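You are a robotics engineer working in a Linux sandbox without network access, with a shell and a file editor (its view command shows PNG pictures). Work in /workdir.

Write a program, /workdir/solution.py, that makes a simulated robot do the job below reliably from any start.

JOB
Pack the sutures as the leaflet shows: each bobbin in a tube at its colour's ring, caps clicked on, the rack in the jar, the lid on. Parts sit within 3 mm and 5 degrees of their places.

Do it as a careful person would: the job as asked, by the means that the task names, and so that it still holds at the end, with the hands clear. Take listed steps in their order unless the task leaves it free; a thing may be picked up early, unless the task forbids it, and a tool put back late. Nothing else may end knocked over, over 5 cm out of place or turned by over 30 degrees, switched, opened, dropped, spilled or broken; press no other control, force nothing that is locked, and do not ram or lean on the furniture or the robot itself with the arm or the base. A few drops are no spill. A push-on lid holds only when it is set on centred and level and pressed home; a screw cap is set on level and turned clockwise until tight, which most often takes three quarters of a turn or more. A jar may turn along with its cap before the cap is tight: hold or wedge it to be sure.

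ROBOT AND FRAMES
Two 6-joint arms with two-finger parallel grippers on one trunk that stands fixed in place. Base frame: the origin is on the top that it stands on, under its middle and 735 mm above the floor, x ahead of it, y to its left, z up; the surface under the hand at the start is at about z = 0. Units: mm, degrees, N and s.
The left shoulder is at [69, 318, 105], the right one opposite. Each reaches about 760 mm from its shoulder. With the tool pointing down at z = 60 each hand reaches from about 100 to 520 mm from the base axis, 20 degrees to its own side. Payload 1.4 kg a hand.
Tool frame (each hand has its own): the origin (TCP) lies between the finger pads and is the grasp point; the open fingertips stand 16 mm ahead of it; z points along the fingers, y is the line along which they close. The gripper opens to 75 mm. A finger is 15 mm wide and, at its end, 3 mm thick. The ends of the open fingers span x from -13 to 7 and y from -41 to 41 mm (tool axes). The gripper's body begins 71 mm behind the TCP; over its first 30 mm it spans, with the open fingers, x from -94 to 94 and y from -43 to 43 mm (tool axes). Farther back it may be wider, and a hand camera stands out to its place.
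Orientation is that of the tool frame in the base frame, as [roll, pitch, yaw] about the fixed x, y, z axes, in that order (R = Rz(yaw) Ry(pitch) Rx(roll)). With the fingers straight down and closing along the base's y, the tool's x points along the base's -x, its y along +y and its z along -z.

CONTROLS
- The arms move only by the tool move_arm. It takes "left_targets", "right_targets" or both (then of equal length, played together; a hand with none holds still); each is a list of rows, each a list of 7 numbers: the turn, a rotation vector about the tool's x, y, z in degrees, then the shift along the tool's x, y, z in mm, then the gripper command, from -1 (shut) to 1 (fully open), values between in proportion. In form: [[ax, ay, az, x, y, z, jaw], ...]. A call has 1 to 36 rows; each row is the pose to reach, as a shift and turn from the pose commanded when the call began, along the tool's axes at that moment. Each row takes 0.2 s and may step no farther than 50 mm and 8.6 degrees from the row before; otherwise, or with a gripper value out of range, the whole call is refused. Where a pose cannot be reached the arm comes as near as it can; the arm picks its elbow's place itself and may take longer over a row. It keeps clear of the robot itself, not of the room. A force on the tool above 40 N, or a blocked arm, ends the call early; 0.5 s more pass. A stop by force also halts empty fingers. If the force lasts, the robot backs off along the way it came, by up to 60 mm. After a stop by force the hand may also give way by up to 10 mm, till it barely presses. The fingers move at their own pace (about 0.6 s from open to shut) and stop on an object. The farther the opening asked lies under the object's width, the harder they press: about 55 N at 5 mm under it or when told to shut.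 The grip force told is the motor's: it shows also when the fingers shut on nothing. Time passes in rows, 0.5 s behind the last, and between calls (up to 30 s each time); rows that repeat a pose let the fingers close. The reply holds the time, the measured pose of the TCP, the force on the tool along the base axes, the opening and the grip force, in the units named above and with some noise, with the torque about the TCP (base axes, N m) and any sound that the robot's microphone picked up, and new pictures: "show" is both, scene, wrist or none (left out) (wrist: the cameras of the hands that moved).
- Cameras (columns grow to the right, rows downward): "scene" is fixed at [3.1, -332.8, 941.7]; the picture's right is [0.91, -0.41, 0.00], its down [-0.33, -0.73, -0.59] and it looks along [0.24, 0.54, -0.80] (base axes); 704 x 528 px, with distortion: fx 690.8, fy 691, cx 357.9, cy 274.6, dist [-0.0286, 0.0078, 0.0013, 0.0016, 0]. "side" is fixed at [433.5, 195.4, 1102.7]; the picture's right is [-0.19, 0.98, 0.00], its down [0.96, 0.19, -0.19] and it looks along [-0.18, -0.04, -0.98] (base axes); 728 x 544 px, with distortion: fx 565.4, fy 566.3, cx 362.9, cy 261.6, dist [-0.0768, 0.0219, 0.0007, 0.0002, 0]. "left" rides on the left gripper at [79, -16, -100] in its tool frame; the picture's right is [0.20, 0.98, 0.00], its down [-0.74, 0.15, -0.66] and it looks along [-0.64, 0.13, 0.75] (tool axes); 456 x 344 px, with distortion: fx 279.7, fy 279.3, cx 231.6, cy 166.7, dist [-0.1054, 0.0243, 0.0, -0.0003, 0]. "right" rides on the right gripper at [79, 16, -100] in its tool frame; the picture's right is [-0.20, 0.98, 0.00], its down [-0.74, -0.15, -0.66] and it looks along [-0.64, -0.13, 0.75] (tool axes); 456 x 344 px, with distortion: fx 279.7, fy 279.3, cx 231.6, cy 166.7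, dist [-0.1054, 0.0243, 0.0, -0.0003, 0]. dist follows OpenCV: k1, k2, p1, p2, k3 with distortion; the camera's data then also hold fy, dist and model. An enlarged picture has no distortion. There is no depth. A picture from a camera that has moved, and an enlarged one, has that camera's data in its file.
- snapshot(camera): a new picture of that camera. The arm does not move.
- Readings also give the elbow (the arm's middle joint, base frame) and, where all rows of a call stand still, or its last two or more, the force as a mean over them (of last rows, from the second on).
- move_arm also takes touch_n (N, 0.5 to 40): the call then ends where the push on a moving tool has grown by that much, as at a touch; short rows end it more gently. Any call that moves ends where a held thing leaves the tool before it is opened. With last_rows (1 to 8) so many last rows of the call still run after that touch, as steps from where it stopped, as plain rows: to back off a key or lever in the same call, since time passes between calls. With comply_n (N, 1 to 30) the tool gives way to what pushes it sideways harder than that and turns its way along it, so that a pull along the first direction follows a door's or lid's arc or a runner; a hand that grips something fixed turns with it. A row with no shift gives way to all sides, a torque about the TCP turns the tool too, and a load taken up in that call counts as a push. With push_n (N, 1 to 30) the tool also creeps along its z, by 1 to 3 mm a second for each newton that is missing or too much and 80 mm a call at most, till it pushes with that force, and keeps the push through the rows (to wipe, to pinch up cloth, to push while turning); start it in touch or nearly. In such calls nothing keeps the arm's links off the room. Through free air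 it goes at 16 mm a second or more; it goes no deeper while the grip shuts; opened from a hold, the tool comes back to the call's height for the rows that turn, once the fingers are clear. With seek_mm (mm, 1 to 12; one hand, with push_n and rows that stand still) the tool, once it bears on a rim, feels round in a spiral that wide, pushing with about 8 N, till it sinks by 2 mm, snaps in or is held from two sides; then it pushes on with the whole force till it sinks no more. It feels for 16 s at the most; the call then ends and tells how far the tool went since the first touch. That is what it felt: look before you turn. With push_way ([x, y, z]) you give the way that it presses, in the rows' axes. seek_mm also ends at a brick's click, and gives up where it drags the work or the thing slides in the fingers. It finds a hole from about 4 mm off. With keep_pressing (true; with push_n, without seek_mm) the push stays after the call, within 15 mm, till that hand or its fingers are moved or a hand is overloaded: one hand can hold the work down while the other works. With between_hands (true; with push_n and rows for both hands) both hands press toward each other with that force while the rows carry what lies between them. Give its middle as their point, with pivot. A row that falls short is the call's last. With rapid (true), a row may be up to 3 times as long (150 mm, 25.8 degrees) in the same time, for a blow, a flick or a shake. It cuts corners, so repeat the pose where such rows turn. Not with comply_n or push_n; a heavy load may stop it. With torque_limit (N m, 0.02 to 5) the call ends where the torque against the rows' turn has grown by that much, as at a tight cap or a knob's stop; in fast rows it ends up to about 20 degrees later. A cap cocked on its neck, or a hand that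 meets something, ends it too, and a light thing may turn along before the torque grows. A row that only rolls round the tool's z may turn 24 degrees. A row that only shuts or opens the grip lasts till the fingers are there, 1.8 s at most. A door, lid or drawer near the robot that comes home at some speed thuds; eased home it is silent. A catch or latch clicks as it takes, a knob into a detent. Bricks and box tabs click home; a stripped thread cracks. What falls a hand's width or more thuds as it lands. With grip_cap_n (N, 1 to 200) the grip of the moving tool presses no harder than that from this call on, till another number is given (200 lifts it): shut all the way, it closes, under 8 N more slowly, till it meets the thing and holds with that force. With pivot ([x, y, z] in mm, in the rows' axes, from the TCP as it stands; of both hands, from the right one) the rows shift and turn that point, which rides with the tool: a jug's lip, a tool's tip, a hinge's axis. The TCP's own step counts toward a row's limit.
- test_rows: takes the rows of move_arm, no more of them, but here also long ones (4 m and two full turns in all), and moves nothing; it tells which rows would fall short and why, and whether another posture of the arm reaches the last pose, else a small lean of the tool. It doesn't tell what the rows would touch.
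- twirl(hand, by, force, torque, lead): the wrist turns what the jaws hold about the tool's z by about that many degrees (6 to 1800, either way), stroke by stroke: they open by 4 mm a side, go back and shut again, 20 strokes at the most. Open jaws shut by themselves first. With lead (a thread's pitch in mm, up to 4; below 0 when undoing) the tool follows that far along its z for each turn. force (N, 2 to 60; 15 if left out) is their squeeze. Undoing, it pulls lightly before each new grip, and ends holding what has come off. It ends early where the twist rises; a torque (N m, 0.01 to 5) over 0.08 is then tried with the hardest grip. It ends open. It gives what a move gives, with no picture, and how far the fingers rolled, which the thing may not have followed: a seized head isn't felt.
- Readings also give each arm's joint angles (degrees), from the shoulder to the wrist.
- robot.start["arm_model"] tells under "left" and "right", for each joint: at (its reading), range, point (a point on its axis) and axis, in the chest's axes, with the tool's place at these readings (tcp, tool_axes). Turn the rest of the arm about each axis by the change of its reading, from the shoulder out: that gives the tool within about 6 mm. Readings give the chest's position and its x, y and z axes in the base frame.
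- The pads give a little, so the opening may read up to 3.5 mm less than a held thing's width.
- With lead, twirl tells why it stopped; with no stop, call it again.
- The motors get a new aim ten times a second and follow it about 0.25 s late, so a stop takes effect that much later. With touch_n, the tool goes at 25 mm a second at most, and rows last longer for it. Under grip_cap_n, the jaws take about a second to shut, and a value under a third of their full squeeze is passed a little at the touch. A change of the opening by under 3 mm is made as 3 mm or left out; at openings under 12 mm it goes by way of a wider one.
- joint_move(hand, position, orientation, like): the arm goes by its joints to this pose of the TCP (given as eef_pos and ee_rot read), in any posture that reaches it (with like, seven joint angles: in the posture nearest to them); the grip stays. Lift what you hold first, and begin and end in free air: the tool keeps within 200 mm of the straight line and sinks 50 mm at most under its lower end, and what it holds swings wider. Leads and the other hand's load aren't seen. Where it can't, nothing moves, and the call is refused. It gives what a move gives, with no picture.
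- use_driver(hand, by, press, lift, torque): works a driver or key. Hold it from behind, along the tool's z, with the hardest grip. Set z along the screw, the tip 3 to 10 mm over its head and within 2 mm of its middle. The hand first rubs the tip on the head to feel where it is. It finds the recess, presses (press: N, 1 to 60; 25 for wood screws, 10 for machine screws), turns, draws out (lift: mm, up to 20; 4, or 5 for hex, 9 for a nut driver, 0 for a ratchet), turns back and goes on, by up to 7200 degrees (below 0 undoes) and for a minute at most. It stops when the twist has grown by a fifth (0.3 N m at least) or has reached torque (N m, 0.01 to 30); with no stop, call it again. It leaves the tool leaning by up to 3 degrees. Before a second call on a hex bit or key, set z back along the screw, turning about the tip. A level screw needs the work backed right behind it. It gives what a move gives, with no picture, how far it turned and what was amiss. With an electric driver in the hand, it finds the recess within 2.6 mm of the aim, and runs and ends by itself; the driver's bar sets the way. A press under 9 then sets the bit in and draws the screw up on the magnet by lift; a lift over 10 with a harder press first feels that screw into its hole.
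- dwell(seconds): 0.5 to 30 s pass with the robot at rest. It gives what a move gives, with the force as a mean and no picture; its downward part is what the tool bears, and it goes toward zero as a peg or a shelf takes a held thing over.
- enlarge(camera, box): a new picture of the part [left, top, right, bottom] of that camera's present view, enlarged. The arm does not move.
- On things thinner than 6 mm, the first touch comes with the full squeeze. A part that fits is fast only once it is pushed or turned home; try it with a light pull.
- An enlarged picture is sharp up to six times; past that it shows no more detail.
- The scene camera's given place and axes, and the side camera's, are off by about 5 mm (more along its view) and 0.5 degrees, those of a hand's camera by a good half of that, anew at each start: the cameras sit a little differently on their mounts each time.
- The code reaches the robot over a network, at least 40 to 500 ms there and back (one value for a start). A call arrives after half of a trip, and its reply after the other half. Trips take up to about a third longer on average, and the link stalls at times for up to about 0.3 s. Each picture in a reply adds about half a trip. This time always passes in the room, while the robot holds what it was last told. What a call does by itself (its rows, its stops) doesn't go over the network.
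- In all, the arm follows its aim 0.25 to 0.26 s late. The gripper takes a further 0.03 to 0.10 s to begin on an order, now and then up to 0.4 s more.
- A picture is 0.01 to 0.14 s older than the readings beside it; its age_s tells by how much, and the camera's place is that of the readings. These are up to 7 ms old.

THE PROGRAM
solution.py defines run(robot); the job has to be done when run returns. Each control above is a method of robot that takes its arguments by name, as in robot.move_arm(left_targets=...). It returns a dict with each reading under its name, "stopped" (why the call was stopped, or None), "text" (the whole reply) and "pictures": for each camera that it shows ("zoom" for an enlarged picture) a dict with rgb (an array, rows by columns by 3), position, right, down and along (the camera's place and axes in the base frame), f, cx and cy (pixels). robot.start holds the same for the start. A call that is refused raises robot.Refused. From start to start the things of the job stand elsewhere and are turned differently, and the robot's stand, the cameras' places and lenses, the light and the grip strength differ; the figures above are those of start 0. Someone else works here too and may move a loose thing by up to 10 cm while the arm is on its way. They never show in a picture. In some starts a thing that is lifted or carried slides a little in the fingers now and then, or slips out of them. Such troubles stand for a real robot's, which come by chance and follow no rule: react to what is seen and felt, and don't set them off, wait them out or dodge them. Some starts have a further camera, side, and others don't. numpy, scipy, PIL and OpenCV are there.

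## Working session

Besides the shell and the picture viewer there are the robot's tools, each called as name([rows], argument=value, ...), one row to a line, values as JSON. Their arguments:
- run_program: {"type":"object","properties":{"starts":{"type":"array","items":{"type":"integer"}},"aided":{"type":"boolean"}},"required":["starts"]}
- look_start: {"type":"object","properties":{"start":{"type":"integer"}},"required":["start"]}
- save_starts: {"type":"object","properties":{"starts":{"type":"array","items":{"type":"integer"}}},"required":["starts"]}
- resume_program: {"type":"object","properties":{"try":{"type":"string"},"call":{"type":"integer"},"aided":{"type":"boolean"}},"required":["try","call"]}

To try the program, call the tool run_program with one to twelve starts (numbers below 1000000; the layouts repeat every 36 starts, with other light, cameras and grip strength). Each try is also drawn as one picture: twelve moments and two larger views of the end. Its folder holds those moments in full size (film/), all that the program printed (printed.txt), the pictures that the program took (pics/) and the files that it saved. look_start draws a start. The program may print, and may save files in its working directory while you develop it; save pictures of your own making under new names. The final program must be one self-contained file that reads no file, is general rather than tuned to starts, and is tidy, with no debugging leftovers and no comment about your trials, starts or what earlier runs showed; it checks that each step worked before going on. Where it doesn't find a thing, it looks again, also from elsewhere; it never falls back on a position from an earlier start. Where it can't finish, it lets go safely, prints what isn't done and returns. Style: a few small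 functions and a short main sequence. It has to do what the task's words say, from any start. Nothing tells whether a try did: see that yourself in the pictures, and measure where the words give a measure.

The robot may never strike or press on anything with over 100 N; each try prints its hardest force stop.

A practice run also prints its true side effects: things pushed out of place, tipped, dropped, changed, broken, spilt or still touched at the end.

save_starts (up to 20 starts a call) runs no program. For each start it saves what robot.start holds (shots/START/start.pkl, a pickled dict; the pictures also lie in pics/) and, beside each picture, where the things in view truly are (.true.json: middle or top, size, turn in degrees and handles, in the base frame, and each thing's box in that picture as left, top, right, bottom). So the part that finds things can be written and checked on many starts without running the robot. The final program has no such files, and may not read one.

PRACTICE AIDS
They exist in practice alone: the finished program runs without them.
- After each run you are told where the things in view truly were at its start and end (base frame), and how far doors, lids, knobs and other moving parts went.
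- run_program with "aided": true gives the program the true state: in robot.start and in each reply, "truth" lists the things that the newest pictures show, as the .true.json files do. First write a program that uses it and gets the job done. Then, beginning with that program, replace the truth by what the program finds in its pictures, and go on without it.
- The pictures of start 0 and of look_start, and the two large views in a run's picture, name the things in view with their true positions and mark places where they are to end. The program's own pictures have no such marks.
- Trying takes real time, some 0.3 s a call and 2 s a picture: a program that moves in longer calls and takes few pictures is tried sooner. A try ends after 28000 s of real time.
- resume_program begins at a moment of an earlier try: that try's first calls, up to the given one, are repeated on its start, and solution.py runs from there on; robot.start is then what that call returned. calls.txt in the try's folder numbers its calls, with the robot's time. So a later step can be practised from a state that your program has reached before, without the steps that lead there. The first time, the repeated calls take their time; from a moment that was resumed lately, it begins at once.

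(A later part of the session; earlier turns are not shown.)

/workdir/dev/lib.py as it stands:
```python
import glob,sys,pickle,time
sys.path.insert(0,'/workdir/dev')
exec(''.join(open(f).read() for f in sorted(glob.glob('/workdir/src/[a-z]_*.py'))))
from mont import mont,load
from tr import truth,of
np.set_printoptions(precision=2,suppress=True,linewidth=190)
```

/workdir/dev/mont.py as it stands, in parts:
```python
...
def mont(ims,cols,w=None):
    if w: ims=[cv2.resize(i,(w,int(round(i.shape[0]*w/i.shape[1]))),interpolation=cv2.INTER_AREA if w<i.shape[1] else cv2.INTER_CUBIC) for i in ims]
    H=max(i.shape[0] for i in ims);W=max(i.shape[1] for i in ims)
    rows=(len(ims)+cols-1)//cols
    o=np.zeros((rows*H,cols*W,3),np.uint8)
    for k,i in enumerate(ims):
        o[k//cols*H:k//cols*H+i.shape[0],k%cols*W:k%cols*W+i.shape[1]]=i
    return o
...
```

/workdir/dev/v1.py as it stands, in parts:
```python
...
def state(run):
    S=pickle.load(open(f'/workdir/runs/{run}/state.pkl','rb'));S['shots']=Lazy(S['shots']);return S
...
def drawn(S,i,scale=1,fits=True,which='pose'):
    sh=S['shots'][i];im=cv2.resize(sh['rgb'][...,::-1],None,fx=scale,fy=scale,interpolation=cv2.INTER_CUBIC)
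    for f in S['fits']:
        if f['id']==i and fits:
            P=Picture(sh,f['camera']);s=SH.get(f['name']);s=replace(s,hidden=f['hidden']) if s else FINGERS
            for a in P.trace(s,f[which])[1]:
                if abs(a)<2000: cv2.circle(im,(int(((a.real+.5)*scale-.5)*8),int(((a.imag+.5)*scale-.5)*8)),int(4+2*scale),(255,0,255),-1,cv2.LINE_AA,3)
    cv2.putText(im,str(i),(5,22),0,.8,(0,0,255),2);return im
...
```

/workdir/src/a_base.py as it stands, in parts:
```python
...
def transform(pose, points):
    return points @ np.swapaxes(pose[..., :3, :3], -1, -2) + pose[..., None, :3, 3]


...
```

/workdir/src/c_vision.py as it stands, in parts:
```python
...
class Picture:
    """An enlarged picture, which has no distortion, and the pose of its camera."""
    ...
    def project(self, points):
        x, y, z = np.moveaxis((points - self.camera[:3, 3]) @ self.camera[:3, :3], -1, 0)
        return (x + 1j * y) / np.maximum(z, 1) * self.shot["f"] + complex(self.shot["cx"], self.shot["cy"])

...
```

```bash
cd /workdir; tail -45 runs/013_start3/log.txt | cut -c1-250 | grep -v "^ *\(File\|~\|\^\)"; echo; for s in 0 2 5; do echo == $s; grep -E "MOVE|OFF|ENTER|PRESS|DOWN|done" runs/013_start$s/log.txt | cut -c14-90 | tr '\n' '|' | sed 's/| *MOVE/\nMOVE/g; s/  */ /g' | cut -c1-330; echo; done
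```

```text
[156  356.1] OFF 1.16 height 3.77
[157  358.4]    l  6rows last[ 0.61 -0.46  8.31 -1.  ] pos[309.3 184.7 109.4] F[2.  0.  7.6] open 15.8 gf 45.6  
[157  358.4] ENTER -2.74 [2.  0.  7.6]
[159  359.6]    l  2rows last[-0.5   0.2  -8.48 -1.  ] pos[309.7 183.4 116. ] F[-2.4  0.7 -1.4] open 15.8 gf 45.4  
[160  359.6]  fit tube pic160 share 0.43 at[308.7 180.3  43.7] lean[-0.1 -0.2] moved[ 0.1 -0.   0.2 -0.   0.   0. ] TRUTH-fit[-5.7 -2.2  2.3] tilt 1
[161  359.6]  fit rack pic161 share 0.82 at[277.7 177.9   0.1] lean[-0.  0.] moved[ 0.4  0.2 -0.1 -0.   0.  -0.1] TRUTH-fit[-0.7  3.1 -0.1] tilt 0
[161  359.6] OFF 0.6 height 3.62
[162  361.9]    l  6rows last[ 1.08 -0.53  8.38 -1.  ] pos[308.4 183.4 109.4] F[2.1 0.2 8.2] open 15.8 gf 45.0  
[162  361.9] ENTER -2.91 [2.1 0.2 8.2]
[164  363.1]    l  2rows last[-0.51  0.2  -8.48 -1.  ] pos[309.5 182.4 115.6] F[-1.9  1.3 -1.1] open 15.8 gf 44.8  
[165  363.1]  fit tube pic165 share 0.43 at[308.5 179.2  42.9] lean[ 0.2 -0.2] moved[ 0.4 -0.1  0.5 -0.2  0.3  0. ] TRUTH-fit[-5.6 -2.1  3.1] tilt 1
[166  363.1]  fit rack pic166 share 0.83 at[277.8 178.    0.1] lean[-0.  0.] moved[ 0.1  0.1  0.   0.   0.  -0. ] TRUTH-fit[-0.8  3.  -0.1] tilt 0
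[166  363.1] OFF 1.08 height 2.78
[167  364.6]    l  2rows last[-0.77  0.19 -0.54 -1.  ] pos[310.4 183.4 116.5] F[-0.2  0.5 -1.4] open 15.8 gf 45.4  
[168  364.6]  fit tube pic168 share 0.49 at[308.  179.2  41.9] lean[0.4 0. ] moved[ 1.3 -0.2  1.6 -0.   0.3  0. ] TRUTH-fit[-5.3 -2.2  5.1] tilt 1
[169  364.6]  fit rack pic169 share 0.82 at[278.3 179.   -0. ] lean[-0.  0.] moved[ 0.5 -0.  -0.1 -0.  -0.   0.2] TRUTH-fit[-1.3  2.   0. ] tilt 0
[169  364.6] OFF 2.47 height 1.95
[170  366.6]    l  5rows last[-1.62  0.43  7.09 -1.  ] pos[310.9 185.8 109.9] F[ 1.6 -1.   3.5] open 15.8 gf 44.8  
[170  366.6] ENTER -4.54 [ 1.6 -1.   3.5]
[171  368.9]    l  8rows last[ 2.17 -0.79 31.52 -1.  ] pos[307.5 184.9  89.8] F[ 1.7  3.3 32.8] open 15.8 gf 47.0  
[171  368.9] DOWN 15.25 [ 1.7  3.3 32.8]
[172  370.1]    l  1rows last[ 0.    0.    0.   -0.43] pos[310.4 186.2  79.2] F[-1.9  0.9 -0.7] open 21.8 gf 0.1  
[173  371.8]    l  5rows last[ -2.01   1.38 -28.74  -0.43] pos[310.6 186.5 107.2] F[-2.8  0.1 -1.7] open 21.8 gf 0.0  
[174  371.8]  fit tube pic174 share 0.14 at[307.9 179.3   4. ] lean[-0.  0.] moved[ 0.   0.1  0.   0.   0.  -0. ] TRUTH-fit[ 84.1  11.7 -31. ] tilt 90
[174  371.8] Traceback (most recent call last):
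    try: _run(Spy(robot))
    fill(worker, table, list(product(table.all(TUBE), rings)))
    carry_out(move)
    put(move, np.angle(-complex(*move.hand[:2, 0]), deg=True) + move.turn)
    see(arm, part, 3)
    raise Trouble("the %s is not where it was" % shape.name)
<run_path>.Trouble: the tube is not where it was

[174  371.8] done; real 371 cpu 149

== 0
MOVE left tube cost 1.54 tilt 35 turn -100 release 4.5|OFF 1.27 height 3.45|OFF 1.1 height 3.31|OFF 0.95 height 4.2|ENTER -4.6 [ 0.3 -0.5 0.6]|DOWN 3.94 [1.2 0.9 1.1]
MOVE left tube cost 0.98 tilt 35 turn -100 release 4.5|OFF 0.69 height 3.58|ENTER -5.18 [0.8 0.7 1.1]|DOWN 3.13 [ 0. -1.4 1.4]
MOVE left tube cost 0.88 tilt 5 turn 30 release 4.5|OFF 1.35 height 3.79|OFF 0.6 height 3.37|ENTER -4.88 [ 0.8 -0.3 0.6]|DOWN 4.19 [ 0. -0.7 0.3]
MOVE left tube cost 0.8 tilt 30 turn -10 release 4.5|OFF 1.17 height 2.59|OFF 1.06 height 3.36|OFF 0.3 height 3.22|ENTER -3.7 [ 0.8 -0.3 3. ]|TRUTH MOVED tube rack [222.0, 218.0, 59.0] -> [219.0, 219.0, 59.0] yaw -71.0 |DOWN 3.76 [-0.7 1.4 -0.5]
MOVE left tube cost 0.75 tilt 5 turn -90 release 4.5|OFF 1.32 height 3.32|OFF 1.55 height 4.13|OFF 0.69 height 4.04|ENTER -4.79 [0.2 0.7 1.1]|DOWN 3.29 [-2.1 0.5 -2. ]
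MOVE left tube cost 0.98 tilt 5 turn -10 release 4.5|OFF 1.89 height 3.15|OFF 1.23 height 4.22|OFF 0.23 height 4.34|ENTER -5.73 [1.2 0.6 0.8]|DOWN 3.41 [ 1.1 -0.3 4. ]
MOVE left bobbin cost 0.73 tilt 5 turn -30 release 40|OFF 2.04 height 3.01|OFF 1.81 height 2.87|OFF 1.59 height 3.53|ENTER -2.67 [ 2.4 -0.8 5.1]|OFF 1.03 height 3.53|OFF 0.91 height 3.41|OFF 0.9 height 3.42|ENTER -3.34 [ 1.1 -1.1 2.6]|DOWN 38.98 [0.4 0.2 0.4]
MOVE left bobbin cost 0.71 tilt 20 turn -140 release 48|OFF 1.19 height 3.86|OFF 0.7 height 3.66|ENTER -5.2 [ 1.5 -0.6 1.8]|DOWN 46.69 [ 1.5 -0.7 0.7]
MOVE left bobbin cost 0.64 tilt 25 turn -60 release 48|OFF 0.55 height 3.54|ENTER -4.27 [0.2 0.3 0.7]|DOWN 47.86 [ 0.7 -0.5 0.6]
MOVE left bobbin cost 0.64 tilt 25 turn -80 release 40|OFF 0.69 height 4.15|ENTER -3.66 [ 0.4 0.5 -2.2]|DOWN 38.34 [ 0.8 -1.3 -0.6]
MOVE left bobbin cost 0.56 tilt 15 turn -30 release 40|OFF 0.67 height 3.2|ENTER -4.53 [ 1.4 -0.7 0.3]|DOWN 39.4 [-0.7 -0.2 1.4]
MOVE left bobbin cost 0.46 tilt 25 turn -60 release 40|OFF 1.06 height 3.05|OFF 0.43 height 3.34|ENTER -3.81 [-0.1 -0.2 1.5]|DOWN 39.85 [ 0.1 -1.2 1.4]
MOVE left cap cost 1.94 tilt 0 turn 10 release 62|TRUTH MOVED tube cap [238.0, 70.0, 12.0] -> [239.0, 70.0, 43.0] yaw -2.0 -1.0|TRUTH MOVED tube cap [239.0, 70.0, 43.0] -> [194.0, 241.0, 109.0] yaw -1.0 9.|TRUTH MOVED tube cap [194.0, 241.0, 109.0] -> [194.0, 242.0, 88.0] yaw 9.0 9.|OFF 0.51 height 3.55|TRUTH MOVED tube cap [194
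MOVE left cap cost 1.65 tilt 5 turn -60 release 62|OFF 0.59 height 3.79|ENTER -4.91 [ 0.3 -0.3 0.5]|PRESS 4 59.94 [-0.6 -0.4 10.9] snap
MOVE left cap cost 1.6 tilt 5 turn 110 release 62|OFF 0.52 height 3.41|ENTER -3.14 [0.1 0. 1.4]|PRESS 4 61.09 [ 1.5 -1.5 9.9] |PRESS 7 59.66 [-0.9 1.1 15. ] snap
MOVE left cap cost 2.34 tilt 10 turn 100 release 62|OFF 1.11 height 2.74|OFF 0.88 height 2.78|OFF 0.87 height 2.82|ENTER -4.6 [ 0.8 -1.5 0.4]|PRESS 4 60.85 [-0.4 -0.8 15.4] |PRESS 7 58.75 [-0.5 0.6 19.3] snap
MOVE left cap cost 1.7 tilt 0 turn -40 release 62|OFF 0.96 height 3.67|OFF 0.98 height 3.76|OFF 0.16 height 3.57|ENTER -2.33 [-1. -0.4 11.1]|OFF 1.18 height 2.73|OFF 1.2 height 3.59|OFF 1.28 height 3.19|ENTER -3.0 [ 1.6 -1.4 4.8]|PRESS 4 60.36 [ 0.7 -0.6 7.7] |PRESS 7 59.67 [ 1.1 -2. 13.3] |PRESS 9 58.54 [ 0.2 -2.9 18.7] snap
MOVE left cap cost 2.0 tilt 5 turn -10 release 62|OFF 1.02 height 4.11|OFF 0.9 height 4.02|OFF 1.1 height 2.81|ENTER -4.52 [-0.8 0. -0.8]|PRESS 4 60.6 [ 0.1 -0.5 11.8] |PRESS 7 59.13 [-0.9 -0.3 16.9] snap
MOVE right rack cost 0.3 tilt 35 turn -50 release 3.5|TRUTH MOVED tube rack [219.0, 219.0, 59.0] -> [216.0, 215.0, 91.0] yaw -71.0 |TRUTH MOVED tube cap [194.0, 241.0, 74.0] -> [193.0, 237.0, 104.0] yaw 9.0 9.|TRUTH MOVED tube rack [216.0, 215.0, 91.0] -> [421.0, -147.0, 216.0] yaw -72.|TRUTH MOVED tube cap [193.0, 237.0, 104.0]

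== 2
MOVE left tube cost 0.79 tilt 0 turn 30 release 4.5|OFF 0.7 height 3.3|ENTER -4.77 [ 0.9 -1.2 0.2]|DOWN 3.53 [ 1. -1. 0.7]
MOVE left tube cost 0.78 tilt 5 turn -20 release 4.5|OFF 0.43 height 2.25|ENTER -5.33 [ 1.8 -1.9 1.3]|DOWN 5.28 [-1. 0.7 0.8]
MOVE left tube cost 0.76 tilt 35 turn 40 release 4.5|OFF 0.79 height 4.16|ENTER -4.21 [0.2 0.7 0.6]|DOWN 4.0 [-0.3 0.6 0.6]
MOVE left tube cost 0.58 tilt 35 turn -110 release 4.5|OFF 0.83 height 3.75|OFF 0.47 height 3.44|ENTER -3.84 [-0.4 -0.3 1.1]|DOWN 3.16 [-0.6 -0.4 0.3]
MOVE left tube cost 0.47 tilt 35 turn -40 release 4.5|OFF 0.1 height 2.21|ENTER -5.14 [-0.1 -1.3 0.3]|DOWN 3.62 [-0.6 -0.4 3.1]
MOVE left tube cost 0.56 tilt 35 turn -50 release 4.5|OFF 1.01 height 3.7|OFF 0.45 height 2.8|ENTER -5.22 [ 0.7 -0.8 1.1]|DOWN 3.23 [-1.6 -0.7 2.4]
MOVE left bobbin cost 0.84 tilt 20 turn -90 release 48|OFF 0.83 height 2.84|OFF 0.83 height 2.81|OFF 0.87 height 3.33|ENTER -5.32 [ 0.7 -1.3 1.1]|DOWN 46.78 [ 1.2 -0.7 1.6]
MOVE left bobbin cost 0.78 tilt 5 turn -70 release 40|OFF 1.85 height 2.91|OFF 0.95 height 3.64|OFF 0.89 height 3.94|ENTER -5.28 [ 1.9 -1.4 0.6]|DOWN 39.18 [ 0.1 -2.4 0.9]
MOVE left bobbin cost 0.63 tilt 20 turn -80 release 40|OFF 0.78 height 3.72|ENTER -4.86 [ 0.7 -2.1 0.4]|DOWN 39.54 [ 0. -0.8 0.3]
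MOVE left bobbin cost 0.62 tilt 20 turn -70 release 48|OFF 1.2 height 3.91|OFF 1.03 height 3.45|OFF 0.59 height 3.14|ENTER -4.72 [ 1.2 -1.8 0.5]|DOWN 47.26 [-0.1 -0.1 0.4]
MOVE left bobbin cost 0.53 tilt 20 turn -80 release 48|OFF 1.14 height 3.21|OFF 0.16 height 2.73|ENTER -5.01 [0.4 0.1 1.3]|DOWN 46.61 [ 1. -0.8 2.1]
MOVE left bobbin cost 0.42 tilt 25 turn -60 release 40|OFF 0.28 height 3.15|ENTER -4.51 [-0.4 0.2 1.2]|DOWN 39.45 [ 0.3 -1.1 0.4]
MOVE left cap cost 1.57 tilt 5 turn 80 release 62|TRUTH MOVED tube cap [260.0, -33.0, 12.0] -> [260.0, -34.0, 44.0] yaw 5.0 5.0|TRUTH MOVED tube cap [260.0, -34.0, 44.0] -> [293.0, 134.0, 112.0] yaw 5.0 85|TRUTH MOVED tube cap [293.0, 134.0, 112.0] -> [293.0, 133.0, 88.0] yaw 85.0 8|OFF 0.88 height 3.81|OFF 0.51 height 3.45|TRUT
MOVE left cap cost 2.18 tilt 30 turn 20 release 62|OFF 0.19 height 4.06|ENTER -4.25 [ 0.3 -0.4 0.3]|PRESS 4 61.33 [-2.8 1.5 11.1] |TRUTH MOVED tube rack [280.0, 105.0, 59.0] -> [283.0, 102.0, 59.0] yaw -29.0 |TRUTH MOVED tube cap [293.0, 132.0, 74.0] -> [298.0, 129.0, 73.0] yaw 85.0 84|PRESS 7 60.74 [-3.2 2.5 13.5] |PRESS 9 59.4
MOVE left cap cost 1.59 tilt 5 turn -90 release 62|OFF 1.53 height 3.55|OFF 1.47 height 3.57|OFF 0.94 height 3.3|ENTER -4.52 [-0.2 -0.7 0.9]|PRESS 4 60.09 [ 0.4 -1.3 11.1] |PRESS 7 58.8 [-1.2 -1.2 15.6] snap
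MOVE left cap cost 1.26 tilt 5 turn -20 release 62|OFF 1.47 height 3.98|OFF 0.51 height 2.71|ENTER -4.53 [ 0.1 -0.8 -0.1]|PRESS 4 61.15 [ 0.3 -1.9 11.6] |PRESS 7 59.51 [-0.2 -0.5 12.6] snap
MOVE left cap cost 1.33 tilt 5 turn 20 release 62|OFF 2.62 height 3.34|OFF 0.39 height 3.22|ENTER -3.96 [-1.1 0.9 -0.2]|PRESS 4 61.07 [ 0.8 -0.7 8.4] |PRESS 7 60.45 [ 1.6 -0.8 13.1] |PRESS 9 60.05 [-0.1 -0.4 15.6] 
MOVE left cap cost 2.77 tilt 10 turn 40 release 62|done; real 617 cpu 162|

== 5
MOVE left tube cost 0.84 tilt 5 turn 40 release 4.5|OFF 1.07 height 2.87|OFF 0.68 height 3.12|ENTER -4.97 [ 1.7 -0.2 0.2]|DOWN 4.87 [-1.1 0.5 1.4]
MOVE left tube cost 0.64 tilt 5 turn -80 release 4.5|OFF 0.86 height 3.66|OFF 0.9 height 3.35|OFF 0.92 height 3.23|ENTER -3.84 [ 0.2 -1.5 1.5]|DOWN 5.32 [-0.4 -0.8 1.8]
MOVE left tube cost 0.9 tilt 5 turn -30 release 4.5|OFF 1.53 height 2.94|OFF 0.23 height 2.14|ENTER -5.04 [ 2.3 -0.2 2.2]|DOWN 4.91 [1.2 0.8 0.4]
MOVE left tube cost 0.62 tilt 35 turn -80 release 4.5|OFF 1.83 height 2.83|OFF 2.56 height 3.18|OFF 1.58 height 3.17|ENTER -4.11 [ 1.5 -0.3 0. ]|DOWN 5.56 [-0.3 -0.3 1.9]
MOVE left tube cost 0.54 tilt 35 turn -10 release 4.5|OFF 0.79 height 3.26|ENTER -5.18 [ 0.2 -0.3 0.1]|DOWN 3.42 [-0.4 -0.2 3.2]
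MOVE left tube cost 0.56 tilt 35 turn -40 release 4.5|OFF 0.88 height 3.39|OFF 0.9 height 3.31|OFF 0.68 height 3.1|ENTER -4.67 [ 0.1 -1.4 0.3]|DOWN 3.8 [ 0.5 -0.7 1. ]
MOVE left bobbin cost 0.84 tilt 5 turn -40 release 40|OFF 1.35 height 2.41|OFF 1.04 height 2.79|OFF 0.87 height 2.75|ENTER -4.45 [ 0.4 -0.6 1. ]|DOWN 38.68 [-0.4 -0.1 0.2]
MOVE left bobbin cost 0.65 tilt 20 turn -60 release 48|OFF 1.12 height 4.14|OFF 1.28 height 2.92|OFF 0.15 height 2.85|ENTER -5.52 [1.3 0.1 0.6]|DOWN 46.36 [-0.3 -0.4 0.4]
MOVE left bobbin cost 0.62 tilt 20 turn -30 release 48|OFF 1.53 height 2.86|OFF 1.36 height 2.82|OFF 0.48 height 2.21|ENTER -5.16 [ 1.6 -0.6 1.5]|DOWN 47.93 [ 0.2 -0.5 1. ]
MOVE left bobbin cost 0.37 tilt 20 turn -40 release 40|OFF 0.79 height 4.21|ENTER -2.59 [ 1.4 -0.6 6.7]|OFF 0.52 height 3.38|ENTER -2.5 [1.1 0.7 7.2]|OFF 0.36 height 3.12|ENTER -4.29 [0. 0. 1.3]|DOWN 39.65 [0.8 0.5 0.7]
MOVE left bobbin cost 0.35 tilt 25 turn -40 release 40|OFF 1.1 height 2.39|OFF 0.9 height 2.49|OFF 0.84 height 3.32|ENTER -4.62 [ 1.3 -1.5 0.5]|DOWN 39.98 [-0.4 0.3 1.2]
MOVE left bobbin cost 0.31 tilt 25 turn -70 release 40|OFF 0.33 height 3.11|ENTER -5.62 [1.5 0. 0.7]|DOWN 39.14 [ 0.1 -0.6 0.9]
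MOVE left cap cost 1.45 tilt 20 turn 70 release 62|TRUTH MOVED tube cap [193.0, -81.0, 12.0] -> [195.0, -81.0, 44.0] yaw 34.0 34|TRUTH MOVED tube cap [195.0, -81.0, 44.0] -> [255.0, 126.0, 112.0] yaw 34.0 1|TRUTH MOVED tube cap [255.0, 126.0, 112.0] -> [255.0, 126.0, 87.0] yaw 105.0 |OFF 1.01 height 2.95|OFF 1.64 height 3.0|OFF 
MOVE left cap cost 2.09 tilt 30 turn -20 release 62|OFF 1.23 height 4.17|OFF 1.4 height 4.21|OFF 1.29 height 4.15|ENTER -4.22 [ 0.8 -0.7 -0.3]|PRESS 4 61.12 [-1.4 1.9 12.3] |PRESS 7 59.86 [-1.6 2.8 13.9] snap
MOVE left cap cost 1.37 tilt 0 turn 80 release 62|OFF 1.86 height 3.72|OFF 0.54 height 2.43|ENTER -4.23 [-0.6 0.9 0.3]|PRESS 4 61.43 [ 1.9 -0.7 9.7] |PRESS 7 59.52 [ 2.2 0.6 15.2] snap
MOVE left cap cost 1.48 tilt 0 turn -10 release 62|done; real 592 cpu 167|
```

```bash
cd /workdir && grep -n "MOVE left" runs/013_start3/log.txt | tail -1; awk '/MOVE left/{n++} n>=1' runs/013_start3/log.txt | cut -c1-190 | head -48; for s in 2 5; do grep -B12 Traceback runs/013_start$s/log.txt | cut -c1-190; done;  grep -A40 "MOVE right" runs/013_start0/log.txt | cut -c1-190
```

```text
120:[110  314.4] MOVE left tube cost 1.14 tilt 5 turn 40 release 4.5
[110  314.4] MOVE left tube cost 1.14 tilt 5 turn 40 release 4.5
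[111  319.6]    l 21rows last[  12.45 -365.24   76.91   -0.17] pos[464.1 268.7 102.9] F[-5.4  0.1 -1.8] open 31.4 gf 0.0  
[112  319.6]  fit tube pic112 share 0.47 at[475.2 268.2   5.3] lean[ 0.  -0.2] moved[-0.  -0.2  0.3  0.  -0.2 -0. ] TRUTH-fit[-12.2   0.9  -0.3] tilt 0
[113  321.1]    l  3rows last[-9.26 -1.1   9.08 -0.17] pos[474.1 267.9  96. ] F[-3.1 -0.7 -0.5] open 31.4 gf 0.1  
[114  322.3]    l  3rows last[ 1.05  0.6  19.16 -0.17] pos[473.4 267.6  76. ] F[-2.7  1.1 -2.4] open 31.4 gf 0.1  
[115  322.3]  fit tube pic115 share 0.35 at[473.2 270.    5.4] lean[ 0.  -0.1] moved[-0.2  0.9  0.1 -0.   0.1 -0. ] TRUTH-fit[-10.2  -0.9  -0.4] tilt 0
[116  323.6]    l  2rows last[ 1.78  2.25 -0.37 -0.17] pos[472.1 270.   76.8] F[ 4.4 -0.9  1.2] open 31.4 gf 0.0  
[117  323.6]  fit tube pic117 share 0.37 at[471.9 271.3   5. ] lean[-0.  -0.1] moved[ 0.1 -0.7 -0.4 -0.   0.   0. ] TRUTH-fit[-8.9 -2.2 -0. ] tilt 0
[118  324.8]    l  2rows last[ 1.4   1.59  0.41 -0.17] pos[470.8 271.7  76. ] F[ 2.6 -0.2 -0.2] open 31.4 gf 0.1  
[119  324.8]  fit tube pic119 share 0.37 at[473.2 271.3   5. ] lean[-0.  -0.1] moved[ 0.1  0.3 -0.1 -0.   0.   0. ] TRUTH-fit[-10.2  -2.3   0. ] tilt 0
[120  326.4]    l  1rows last[ 0.  0.  0. -1.] pos[470.8 271.5  76.3] F[ 3.2 -0.9  2.4] open 15.8 gf 45.4 {'grip_cap_n': 45} 
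[121  328.3]    l  6rows last[ -1.89  -0.82 -33.14  -1.  ] pos[472.2 270.8 112.3] F[-3.4 -0.1 -1.2] open 15.8 gf 45.1  
[122  328.3]  fit tube pic122 share 0.32 at[474.  269.8  40. ] lean[-0.3  0.7] moved[ 0.7  0.2  0.6  0.7 -0.3 -0.1] TRUTH-fit[-8.8  0.8  1. ] tilt 1
[123  333.3]    l 21rows last[167.45 -74.73 -32.3   -1.  ] pos[309.  184.5 138.6] F[ 2.  -0.5  0.8] open 15.8 gf 45.1  
[124  333.3]  fit tube pic124 share 0.43 at[307.9 182.   67.1] lean[-0.  -0.3] moved[ 0.   0.2  0.1  0.  -0.1 -0. ] TRUTH-fit[-6.9 -3.8  1.9] tilt 0
[125  333.3]  fit rack pic125 share 0.83 at[278.1 178.8   0. ] lean[0. 0.] moved[ 0.4 -0.6  0.  -0.   0.   0.2] TRUTH-fit[-1.1  2.2 -0. ] tilt 0
[126  335.2]    l  4rows last[ 0.59 -1.12 24.06 -1.  ] pos[308.5 185.2 113.6] F[ 2.9 -0.8  2. ] open 15.8 gf 45.5  
[127  336.2]    l  2rows last[-0.14 -0.65 -0.49 -1.  ] pos[309.4 184.9 114.7] F[-1.5 -0.2 -0.5] open 15.8 gf 45.4  
[128  337.3]    l  2rows last[ 0.01 -0.4  -0.16 -1.  ] pos[310.2 184.3 114.6] F[-1.6  0.6 -1.3] open 15.8 gf 45.3  
[129  337.3]  fit tube pic129 share 0.44 at[309.5 181.4  43.1] lean[-0.2 -0.1] moved[ 0.3 -0.  -0.   0.1  0.2 -0. ] TRUTH-fit[-6.4 -3.4  1.9] tilt 0
[130  337.3]  fit rack pic130 share 0.83 at[278.1 178.7  -0. ] lean[-0.  0.] moved[ 0.  -0.1 -0.1  0.  -0.  -0. ] TRUTH-fit[-1.1  2.3  0. ] tilt 0
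[130  337.3] OFF 0.64 height 3.09
[131  339.6]    l  6rows last[ 0.29 -0.44  8.37 -1.  ] pos[309.  184.1 109.2] F[1.1 0.8 9.2] open 15.8 gf 44.9  
[131  339.6] ENTER -2.39 [1.1 0.8 9.2]
[133  340.8]    l  2rows last[-0.43  0.22 -8.48 -1.  ] pos[309.7 183.3 113.8] F[-0.4  0.2 -0.1] open 15.8 gf 44.9  
[134  341.8]    l  2rows last[-0.33 -0.03 -0.38 -1.  ] pos[310.3 183.3 114.5] F[-0.6 -0.4 -0.4] open 15.8 gf 45.6  
[135  341.8]  fit tube pic135 share 0.45 at[309.  179.9  42.9] lean[0.1 0.2] moved[ 0.1  0.   0.1  0.   0.3 -0. ] TRUTH-fit[-6.  -3.   1.1] tilt 0
[136  341.8]  fit rack pic136 share 0.83 at[277.9 178.3   0.1] lean[-0.  0.] moved[-0.2 -0.4  0.1 -0.  -0.  -0.1] TRUTH-fit[-0.9  2.7 -0.1] tilt 0
[136  341.8] OFF 0.58 height 2.74
[137  344.1]    l  6rows last[ 0.64 -0.31  8.07 -1.  ] pos[309.2 184.5 109.3] F[2.1 0.3 9.6] open 15.8 gf 45.6  
[137  344.1] ENTER -2.54 [2.1 0.3 9.6]
[139  345.3]    l  2rows last[-0.48  0.22 -8.48 -1.  ] pos[309.9 184.2 114.7] F[-2.1  0.7 -0.5] open 15.8 gf 44.7  
[140  345.3]  fit tube pic140 share 0.44 at[308.7 180.8  43. ] lean[0.2 0.4] moved[ 0.1 -0.  -0.1 -0.   0.2  0. ] TRUTH-fit[-6.8 -3.   2. ] tilt 0
[141  345.3]  fit rack pic141 share 0.82 at[278.3 179.1  -0.2] lean[-0.  0.] moved[ 0.5 -0.2 -0.3 -0.  -0.   0.1] TRUTH-fit[-1.3  1.9  0.2] tilt 0
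[141  345.3] OFF 1.16 height 3.16
[142  347.7]    l  6rows last[-0.4  -0.08  8.76 -1.  ] pos[309.7 183.6 109.2] F[ 0.2 -0.2  7.5] open 15.8 gf 44.7  
[142  347.7] ENTER -2.28 [ 0.2 -0.2  7.5]
[144  348.9]    l  2rows last[-0.51  0.21 -8.48 -1.  ] pos[310.1 183.2 113.9] F[-2.3  1.5 -1.3] open 15.8 gf 45.5  
[145  350.0]    l  2rows last[-0.42  0.13 -0.28 -1.  ] pos[310.8 184.1 113.9] F[-2.2  2.  -0.7] open 15.8 gf 45.1  
[146  350.0]  fit tube pic146 share 0.43 at[309.7 181.2  42.2] lean[ 0.2 -0.1] moved[ 0.  -0.   0.4 -0.   0.   0. ] TRUTH-fit[-5.8 -2.1  1.8] tilt 1
[147  350.0]  fit rack pic147 share 0.83 at[277.9 178.2   0.1] lean[-0.1  0. ] moved[-0.5  0.1  0.3  0.  -0.  -0.2] TRUTH-fit[-0.9  2.8 -0.1] tilt 0
[147  350.0] OFF 1.08 height 2.09
[148  351.6]    l  2rows last[ 0.86 -0.27 -1.   -1.  ] pos[311.6 182.9 114.9] F[-1.6  1.1 -0.1] open 15.8 gf 45.2  
[149  352.6]    l  2rows last[ 0.14  0.39 -0.19 -1.  ] pos[311.2 183.7 114.8] F[ 1.4 -0.8  1.1] open 15.8 gf 44.7  
[150  352.6]  fit tube pic150 share 0.46 at[309.6 180.6  43.1] lean[ 0.5 -0.1] moved[-0.2  0.  -0.2 -0.1  0.1  0. ] TRUTH-fit[-5.9 -2.5  1.9] tilt 1
[151  352.6]  fit rack pic151 share 0.83 at[278.2 178.7   0.1] lean[-0.  0.] moved[ 0.3 -0.5  0.  -0.   0.   0.1] TRUTH-fit[-1.2  2.3 -0.1] tilt 0
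[151  352.6] OFF 0.3 height 3.14
[152  354.9]    l  6rows last[ 0.4   0.13  8.46 -1.  ] pos[309.2 184.9 109.5] F[ 2.4 -1.   6.7] open 15.8 gf 45.2  
[551  959.8]    l  5rows last[ -5.62   0.55 -27.92  -0.28] pos[311.8  91.6 118.8] F[ 0.   0.7 -1.5] open 27.3 gf 0.0  
[552  959.8]  fit cap pic552 share 0.79 at[313.6 102.1  65.9] lean[ 0.4 -0.2] moved[-0.1 -0.   0.   0.   0.2 -0. ] 
[552  959.8] SEATED cap [ 0.1  -0.25 62.    0.01  0.17 -0.  ]
[552  959.8] COSTS [2.77]
[552  959.8] MOVE left cap cost 2.77 tilt 10 turn 40 release 62
[553  964.4]    l 16rows last[ -96.12 -227.79   76.87   -0.03] pos[ 259.7 -154.6   62.7] F[ 2.1 -4.9  1.6] open 36.0 gf 0.1  
[554  964.4]  fit cap pic554 share 0.80 at[ 266.2 -136.8    3.5] lean[ 0.1 -0.1] moved[-0.3 -0.1 -0.5  0.1 -0.1  0. ] 
[555  966.5]    l  3rows last[ 8.44 -1.05 14.36 -0.03] pos[ 257.  -149.6   43.4] F[ 2.  -1.5 -1.1] open 36.0 gf 0.1  
[556  967.9]    l  3rows last[ 2.73 -0.73 11.84 -0.03] pos[ 257.5 -150.2   33.3] F[ 1.4 -2.5  0.4] open 36.0 gf 0.0  
[557  969.2]    l  2rows last[ 0.04 -0.7   0.37 -0.03] pos[ 256.8 -150.7   32.4] F[ 0.7 -1.  -0.3] open 36.0 gf 0.1  
[558  970.4]    l  2rows last[ 0.03 -0.45  0.1  -0.03] pos[ 256.8 -150.7   32.4] F[-0.1 -0.1 -0.2] open 36.0 gf 0.1  
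[559  970.4]  fit cap pic559 share 0.30 at[ 265.8 -139.7    3.4] lean[ 0.1 -0.2] moved[-1.   0.2 -0.1 -0.  -0.   0. ] 
[559  970.4] Traceback (most recent call last):
[517  786.1]    l  1rows last[ 0.   -0.    0.   -0.28] pos[299.1 146.5  92. ] F[-1.2  1.5 -0.3] open 27.1 gf 0.1  
[518  787.8]    l  5rows last[ -0.72  -2.15 -27.9   -0.28] pos[300.1 147.  119.6] F[ 1.5  0.  -0.4] open 27.1 gf 0.1  
[519  787.8]  fit cap pic519 share 0.72 at[303.3 154.5  65.4] lean[0.4 0.3] moved[ 0.1  0.  -0.3  0.1  0.1  0. ] 
[519  787.8] SEATED cap [ 0.05  1.19 61.68  0.09  0.08  0.  ]
[519  787.8] COSTS [1.22 1.29 1.48]
[519  787.8] MOVE left cap cost 1.48 tilt 0 turn -10 release 62
[520  792.3]    l 17rows last[ 143.4  -212.37   77.08   -0.03] pos[ 255.1 -107.6   58.4] F[ 3.6 -8.2  1.4] open 36.1 gf 0.0  
[521  792.3]  fit cap pic521 share 0.56 at[268.5 -91.2   3.6] lean[ 0.1 -0.2] moved[ 0.1 -0.2 -0.4 -0.  -0.2 -0. ] 
[522  794.0]    l  3rows last[ 8.94  5.17 15.18 -0.03] pos[ 250.7 -101.9   44.1] F[-1.4  1.7 -0.4] open 36.1 gf 0.1  
[523  795.3]    l  3rows last[ 0.14  0.64 12.4  -0.03] pos[ 251.7 -104.7   33.3] F[-0.5  0.7  0. ] open 36.1 gf 0.1  
[524  796.4]    l  2rows last[ 0.29  0.3   0.39 -0.03] pos[ 251.5 -104.5   32.3] F[ 0.1 -0.5  1.2] open 36.1 gf 0.0  
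[525  796.4]  fit cap pic525 share 0.26 at[266.2 -90.6   3.7] lean[ 0.1 -0.2] moved[ 0.  -0.1  0.1 -0.   0.  -0. ] 
[525  796.4] Traceback (most recent call last):
[665  958.8] MOVE right rack cost 0.3 tilt 35 turn -50 release 3.5
[666  962.8]    r 13rows last[-145.82  -21.3   275.34   -0.2 ] pos[212.2 224.7 159.9] F[1.6 4.  1.1] open 30.0 gf 0.0  
[667  962.8]  fit rack pic667 share 0.31 at[217.3 222.7   0.6] lean[-0.1  0.2] moved[-0.7  0.4  0.2  0.1  0.   0.4] TRUTH-fit[ 0.9 -2.9 -0.6] tilt 0
[668  964.2]    r  2rows last[ 4.91  3.34  9.73 -0.2 ] pos[208.8 228.6 149.5] F[1.7 4.6 1.5] open 30.0 gf 0.0  
[669  965.5]    r  3rows last[10.29  0.35 13.49 -0.2 ] pos[208.9 231.  130.7] F[ 0.3  0.2 -0.3] open 30.0 gf 0.1  
[670  966.5]    r  2rows last[ 0.98 -1.7  -2.71 -0.2 ] pos[209.8 229.3 132.8] F[-0.4 -1.4 -0.8] open 30.0 gf 0.1  
[671  967.6]    r  2rows last[ 0.38 -0.09 -0.08 -0.2 ] pos[210.1 228.2 132.6] F[0.6 3.  0.3] open 30.0 gf 0.0  
[672  967.6]  fit rack pic672 share 0.46 at[217.7 221.4   1. ] lean[-0.1  0. ] moved[-0.8 -0.4  0.4  0.2  0.  -0.1] TRUTH-fit[ 0.3 -1.5 -1. ] tilt 0
[673  969.4]    r  1rows last[ 0. -0.  0. -1.] pos[210.5 227.4 132.7] F[-0.1 -1.1 -0.4] open 15.0 gf 45.2 {'grip_cap_n': 45} 
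[674  971.2] TRUTH MOVED tube rack [219.0, 219.0, 59.0] -> [216.0, 215.0, 91.0] yaw -71.0 -72.0 tilt 1
[674  971.2] TRUTH MOVED tube cap [194.0, 241.0, 74.0] -> [193.0, 237.0, 104.0] yaw 9.0 9.0 tilt 1
[674  971.2]    r  6rows last[-19.78  -1.42 -26.65  -1.  ] pos[210.1 223.9 164.5] F[-0.1 -4.4 -4.1] open 15.0 gf 44.7  
[675  971.2]  fit rack pic675 share 0.44 at[216.4 215.8  32.9] lean[0.2 1.1] moved[ 0.2 -0.2 -0.2  0.   0.3  0.1] TRUTH-fit[-0.6 -1.9 -0.9] tilt 1
[676  976.8] TRUTH MOVED tube rack [216.0, 215.0, 91.0] -> [421.0, -147.0, 216.0] yaw -72.0 -122.0 tilt 1
[676  976.8] TRUTH MOVED tube cap [193.0, 237.0, 104.0] -> [423.0, -115.0, 230.0] yaw 9.0 -41.0 tilt 1
[676  976.8]    r 23rows last[ 146.01 -321.37 -264.9    -1.  ] pos[ 418.4 -144.7  282.6] F[ 0.4 -0.7 -2.4] open 15.0 gf 44.6  
[677  976.8]  fit rack pic677 share 0.47 at[ 422.7 -146.4  157.4] lean[0.8 0.4] moved[ 0.1  0.  -0.   0.1 -0.2  0. ] TRUTH-fit[-2.6 -1.  -0.4] tilt 1
[678  976.8]  fit jar pic678 share 0.09 at[ 432.3 -152.1   -1.3] lean[-0.1 -0. ] moved[ 0.5 -1.8  0.   0.   0.  -0. ] TRUTH-fit[-8.2  8.1  1.3] tilt 0
[678  976.8] Traceback (most recent call last):
  File "solution.py", line 1041, in run
    try: _run(Spy(robot))
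         ~~~~^^^^^^^^^^^^
  File "solution.py", line 981, in run
    fill(closer, table, [(part, jar)])
    ~~~~^^^^^^^^^^^^^^^^^^^^^^^^^^^^^^
  File "solution.py", line 956, in fill
    carry_out(move)
    ~~~~~~~~~^^^^^^
  File "solution.py", line 922, in carry_out
    put(move, np.angle(-complex(*move.hand[:2, 0]), deg=True) + move.turn)
    ~~~^^^^^^^^^^^^^^^^^^^^^^^^^^^^^^^^^^^^^^^^^^^^^^^^^^^^^^^^^^^^^^^^^^^
  File "solution.py", line 877, in put
    see_holder(arm, holder, 10)
    ~~~~~~~~~~^^^^^^^^^^^^^^^^^
  File "solution.py", line 859, in see_holder
    see(arm, holder, 3 if holder.shape is TUBE else reach)
    ~~~^^^^^^^^^^^^^^^^^^^^^^^^^^^^^^^^^^^^^^^^^^^^^^^^^^^
  File "solution.py", line 816, in see
    raise Trouble("the %s is not where it was" % shape.name)
<run_path>.Trouble: the jar is not where it was
```

```bash
cd /workdir/dev && grep -E "sightings|fit block|errors 8|COLOURS" -A0 ../runs/013_start3/log.txt | cut -c1-200; cat > v2.py <<'EOF'
from v1 import *
# usage: v2.py cols scale run:id,id run:id ...   (suffix n on scale: no fits)
ims=[]
for a in sys.argv[3:]:
    r,ids=a.split(':');S=state(r)
    ims+=[drawn(S,int(i),float(sys.argv[2].rstrip('n')),not sys.argv[2].endswith('n')) for i in ids.split(',')]
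cv2.imwrite('/workdir/view/a.png',mont(ims,int(sys.argv[1])))
EOF
python v2.py 4 1 013_start3:112,119,122,129 013_start2:554,559 013_start5:521,525 013_start0:667,672,677,678
```

```text
[  9   15.3]  sightings rack pics [9] 1 0.81@278+180j 0.32@706-228j 0.28@330+210j 0.27@716+262j
--
[ 26   70.7]  errors 8 rack [277.71 178.39] worst 4.1 offsets [ 0.01  0.76 -0.57 -2.1  -0.92  4.53]
--
[ 70  133.1]  sightings block of bobbins pics [28, 30, 32] 22 0.91@242+415j 0.69@263+337j 0.62@219+493j 0.59@656+388j
--
[ 74  153.8]  sightings block of bobbins pics [72, 74] 2 0.91@242+414j 0.62@266+336j 0.61@220+492j 0.31@291+261j
[ 74  153.8]  fit block of bobbins pic72 share 0.89 at[242.1 413.    0.3] lean[-0.2 -0.1] moved[-0.2 -0.   0.3 -0.2 -0.   0.1] 
[ 74  153.8]  fit block of bobbins pic74 share 0.80 at[241.2 415.8   0.2] lean[-0.1 -0.1] moved[ 0.4  0.1  0.2 -0.1 -0.   0.2] 
[ 74  153.8]  sightings tray of caps pics [28, 30, 32] 22 0.84@246-18j 0.42@423+114j 0.41@755+556j 0.41@219+48j
--
[ 78  180.2]  sightings tray of caps pics [76, 78] 2 0.81@245-21j 0.33@179+11j 0.33@213-88j 0.31@312-54j
[ 78  180.2]  sightings lid pics [28, 30, 32] 22 0.77@441+36j 0.45@729+538j 0.40@801+570j 0.40@657+537j
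--
[ 80  203.8]  sightings lid pics [80] 1 0.79@441+36j 0.16@471+96j 0.12@463-29j 0.08@524-11j
[ 80  203.8]  sightings block of tubes pics [28, 30, 32] 22 0.40@465+247j 0.39@716-185j 0.36@615+282j 0.36@528+267j
--
[ 84  223.4]  sightings block of tubes pics [82, 84] 2 0.42@465+248j 0.33@466+328j 0.29@463+166j 0.28@524+267j
[ 84  223.4]  fit block of tubes pic82 share 0.94 at[465.  245.7   0.2] lean[-0.3  0. ] moved[-0.4  0.1  0.2 -0.3  0.  -0.3] 
[ 84  223.4]  fit block of tubes pic84 share 0.94 at[465.2 248.5   0.2] lean[-0.3 -0. ] moved[ 0.1  0.   0.2 -0.3 -0.  -0.1] 
[ 84  223.4]  sightings jar pics [28, 30, 32] 22 0.50@479-159j 0.40@530+225j 0.36@405-237j 0.36@530+328j
--
[ 86  256.9]  sightings jar pics [86] 1 0.51@478-159j 0.20@558-130j 0.18@393-220j 0.13@533-244j
--
[ 88  261.5]  fit block of bobbins pic88 share 0.86 at[241.4 413.9   0.4] lean[ 0.  -0.1] moved[ 1.2  0.4  0.4 -0.  -0.1  0.1] 
[ 88  261.5] COLOURS 88 [[98.0, 117.0, 153.0], [162.0, 90.0, 86.0], [169.0, 152.0, 76.0], [82.0, 78.0, 77.0], [81.0, 118.0, 88.0], [105.0, 84.0, 69.0]]
--
[ 90  265.2] COLOURS 90 [[108.0, 144.0, 119.0], [150.0, 100.0, 101.0], [97.0, 95.0, 97.0], [180.0, 165.0, 99.0], [138.0, 113.0, 101.0], [109.0, 127.0, 164.0]]
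--
[108  305.5]  errors 8 rack [277.02 186.3 ] worst 2.8 offsets [ 0.03  0.69 -0.03 -2.62  1.17  0.04]
```

View /workdir/view/a.png

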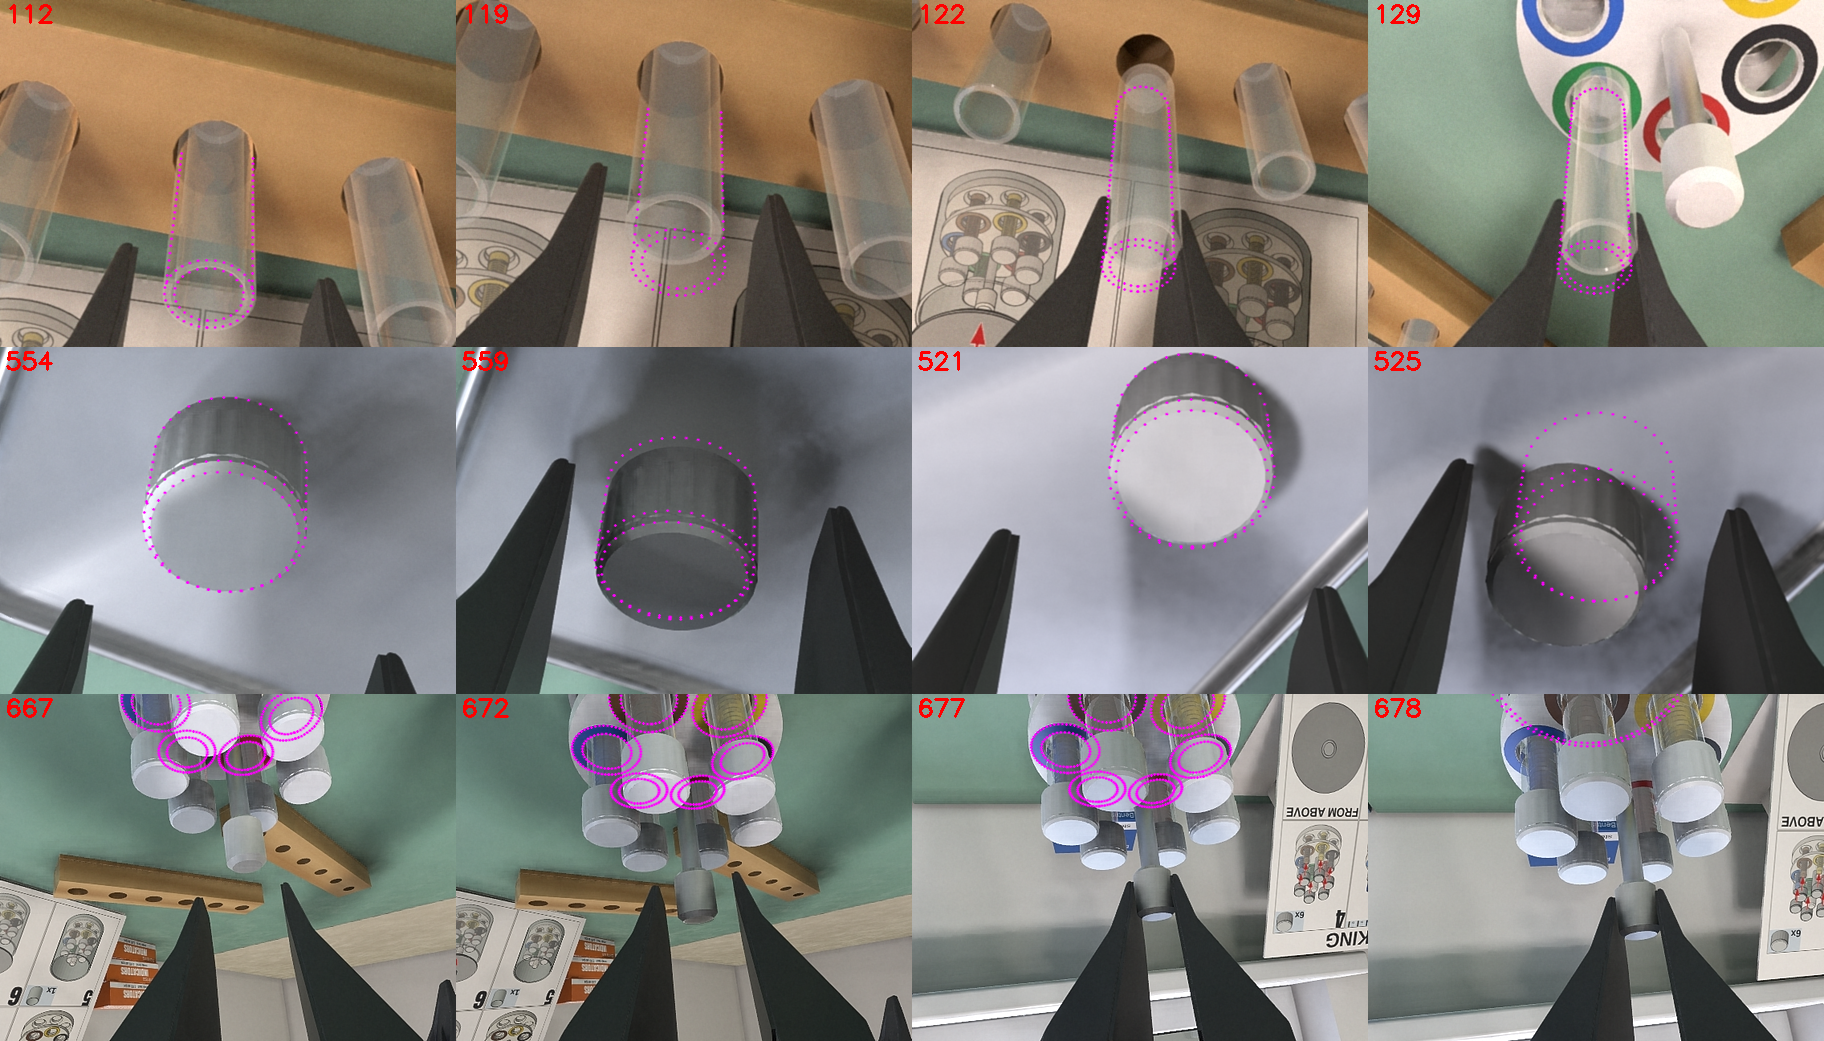

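```bash
cd /workdir/dev && for s in 0 2 5; do grep -E "fit tube" ../runs/013_start$s/log.txt | awk '{print $5,$6,$7}' | sed 's/pic//; s/share//' | head -12 | tr '\n' ';'; echo; done; python - <<'EOF'
from v1 import *
ims=[]
for r in ('013_start0','013_start2','013_start5','013_start3'):
    S=state(r);fs=[f for f in S['fits'] if f['name']=='tube' and 30<f['pose'][2,3]<75]
    for f in [fs[0],fs[1],fs[2],fs[-1]]:
        sh=S['shots'][f['id']];P=Picture(sh,f['camera']);c=P.project(transform(f['pose'],np.array([[0,0,8.]])))[0]
        M=np.array([[4,0,220-4*c.real],[0,4,200-4*c.imag]]);im=cv2.warpAffine(sh['rgb'][...,::-1],M,(440,400),flags=cv2.INTER_CUBIC)
        ims.append(cv2.normalize(im,None,0,255,cv2.NORM_MINMAX))
cv2.imwrite('/workdir/view/a.png',mont(ims,4))
EOF
```

```text
116  0.70;121  0.65;124  0.69;126  0.63;130  0.67;133  0.69;136  0.67;142  0.59;144  0.69;148  0.62;152  0.62;156  0.65;
111  0.75;114  0.78;118  0.77;121  0.73;123  0.74;126  0.73;132  0.69;134  0.72;138  0.74;141  0.70;143  0.64;146  0.62;
113  0.71;116  0.71;119  0.65;121  0.72;124  0.72;127  0.73;133  0.75;135  0.71;140  0.69;143  0.63;145  0.60;149  0.61;
```

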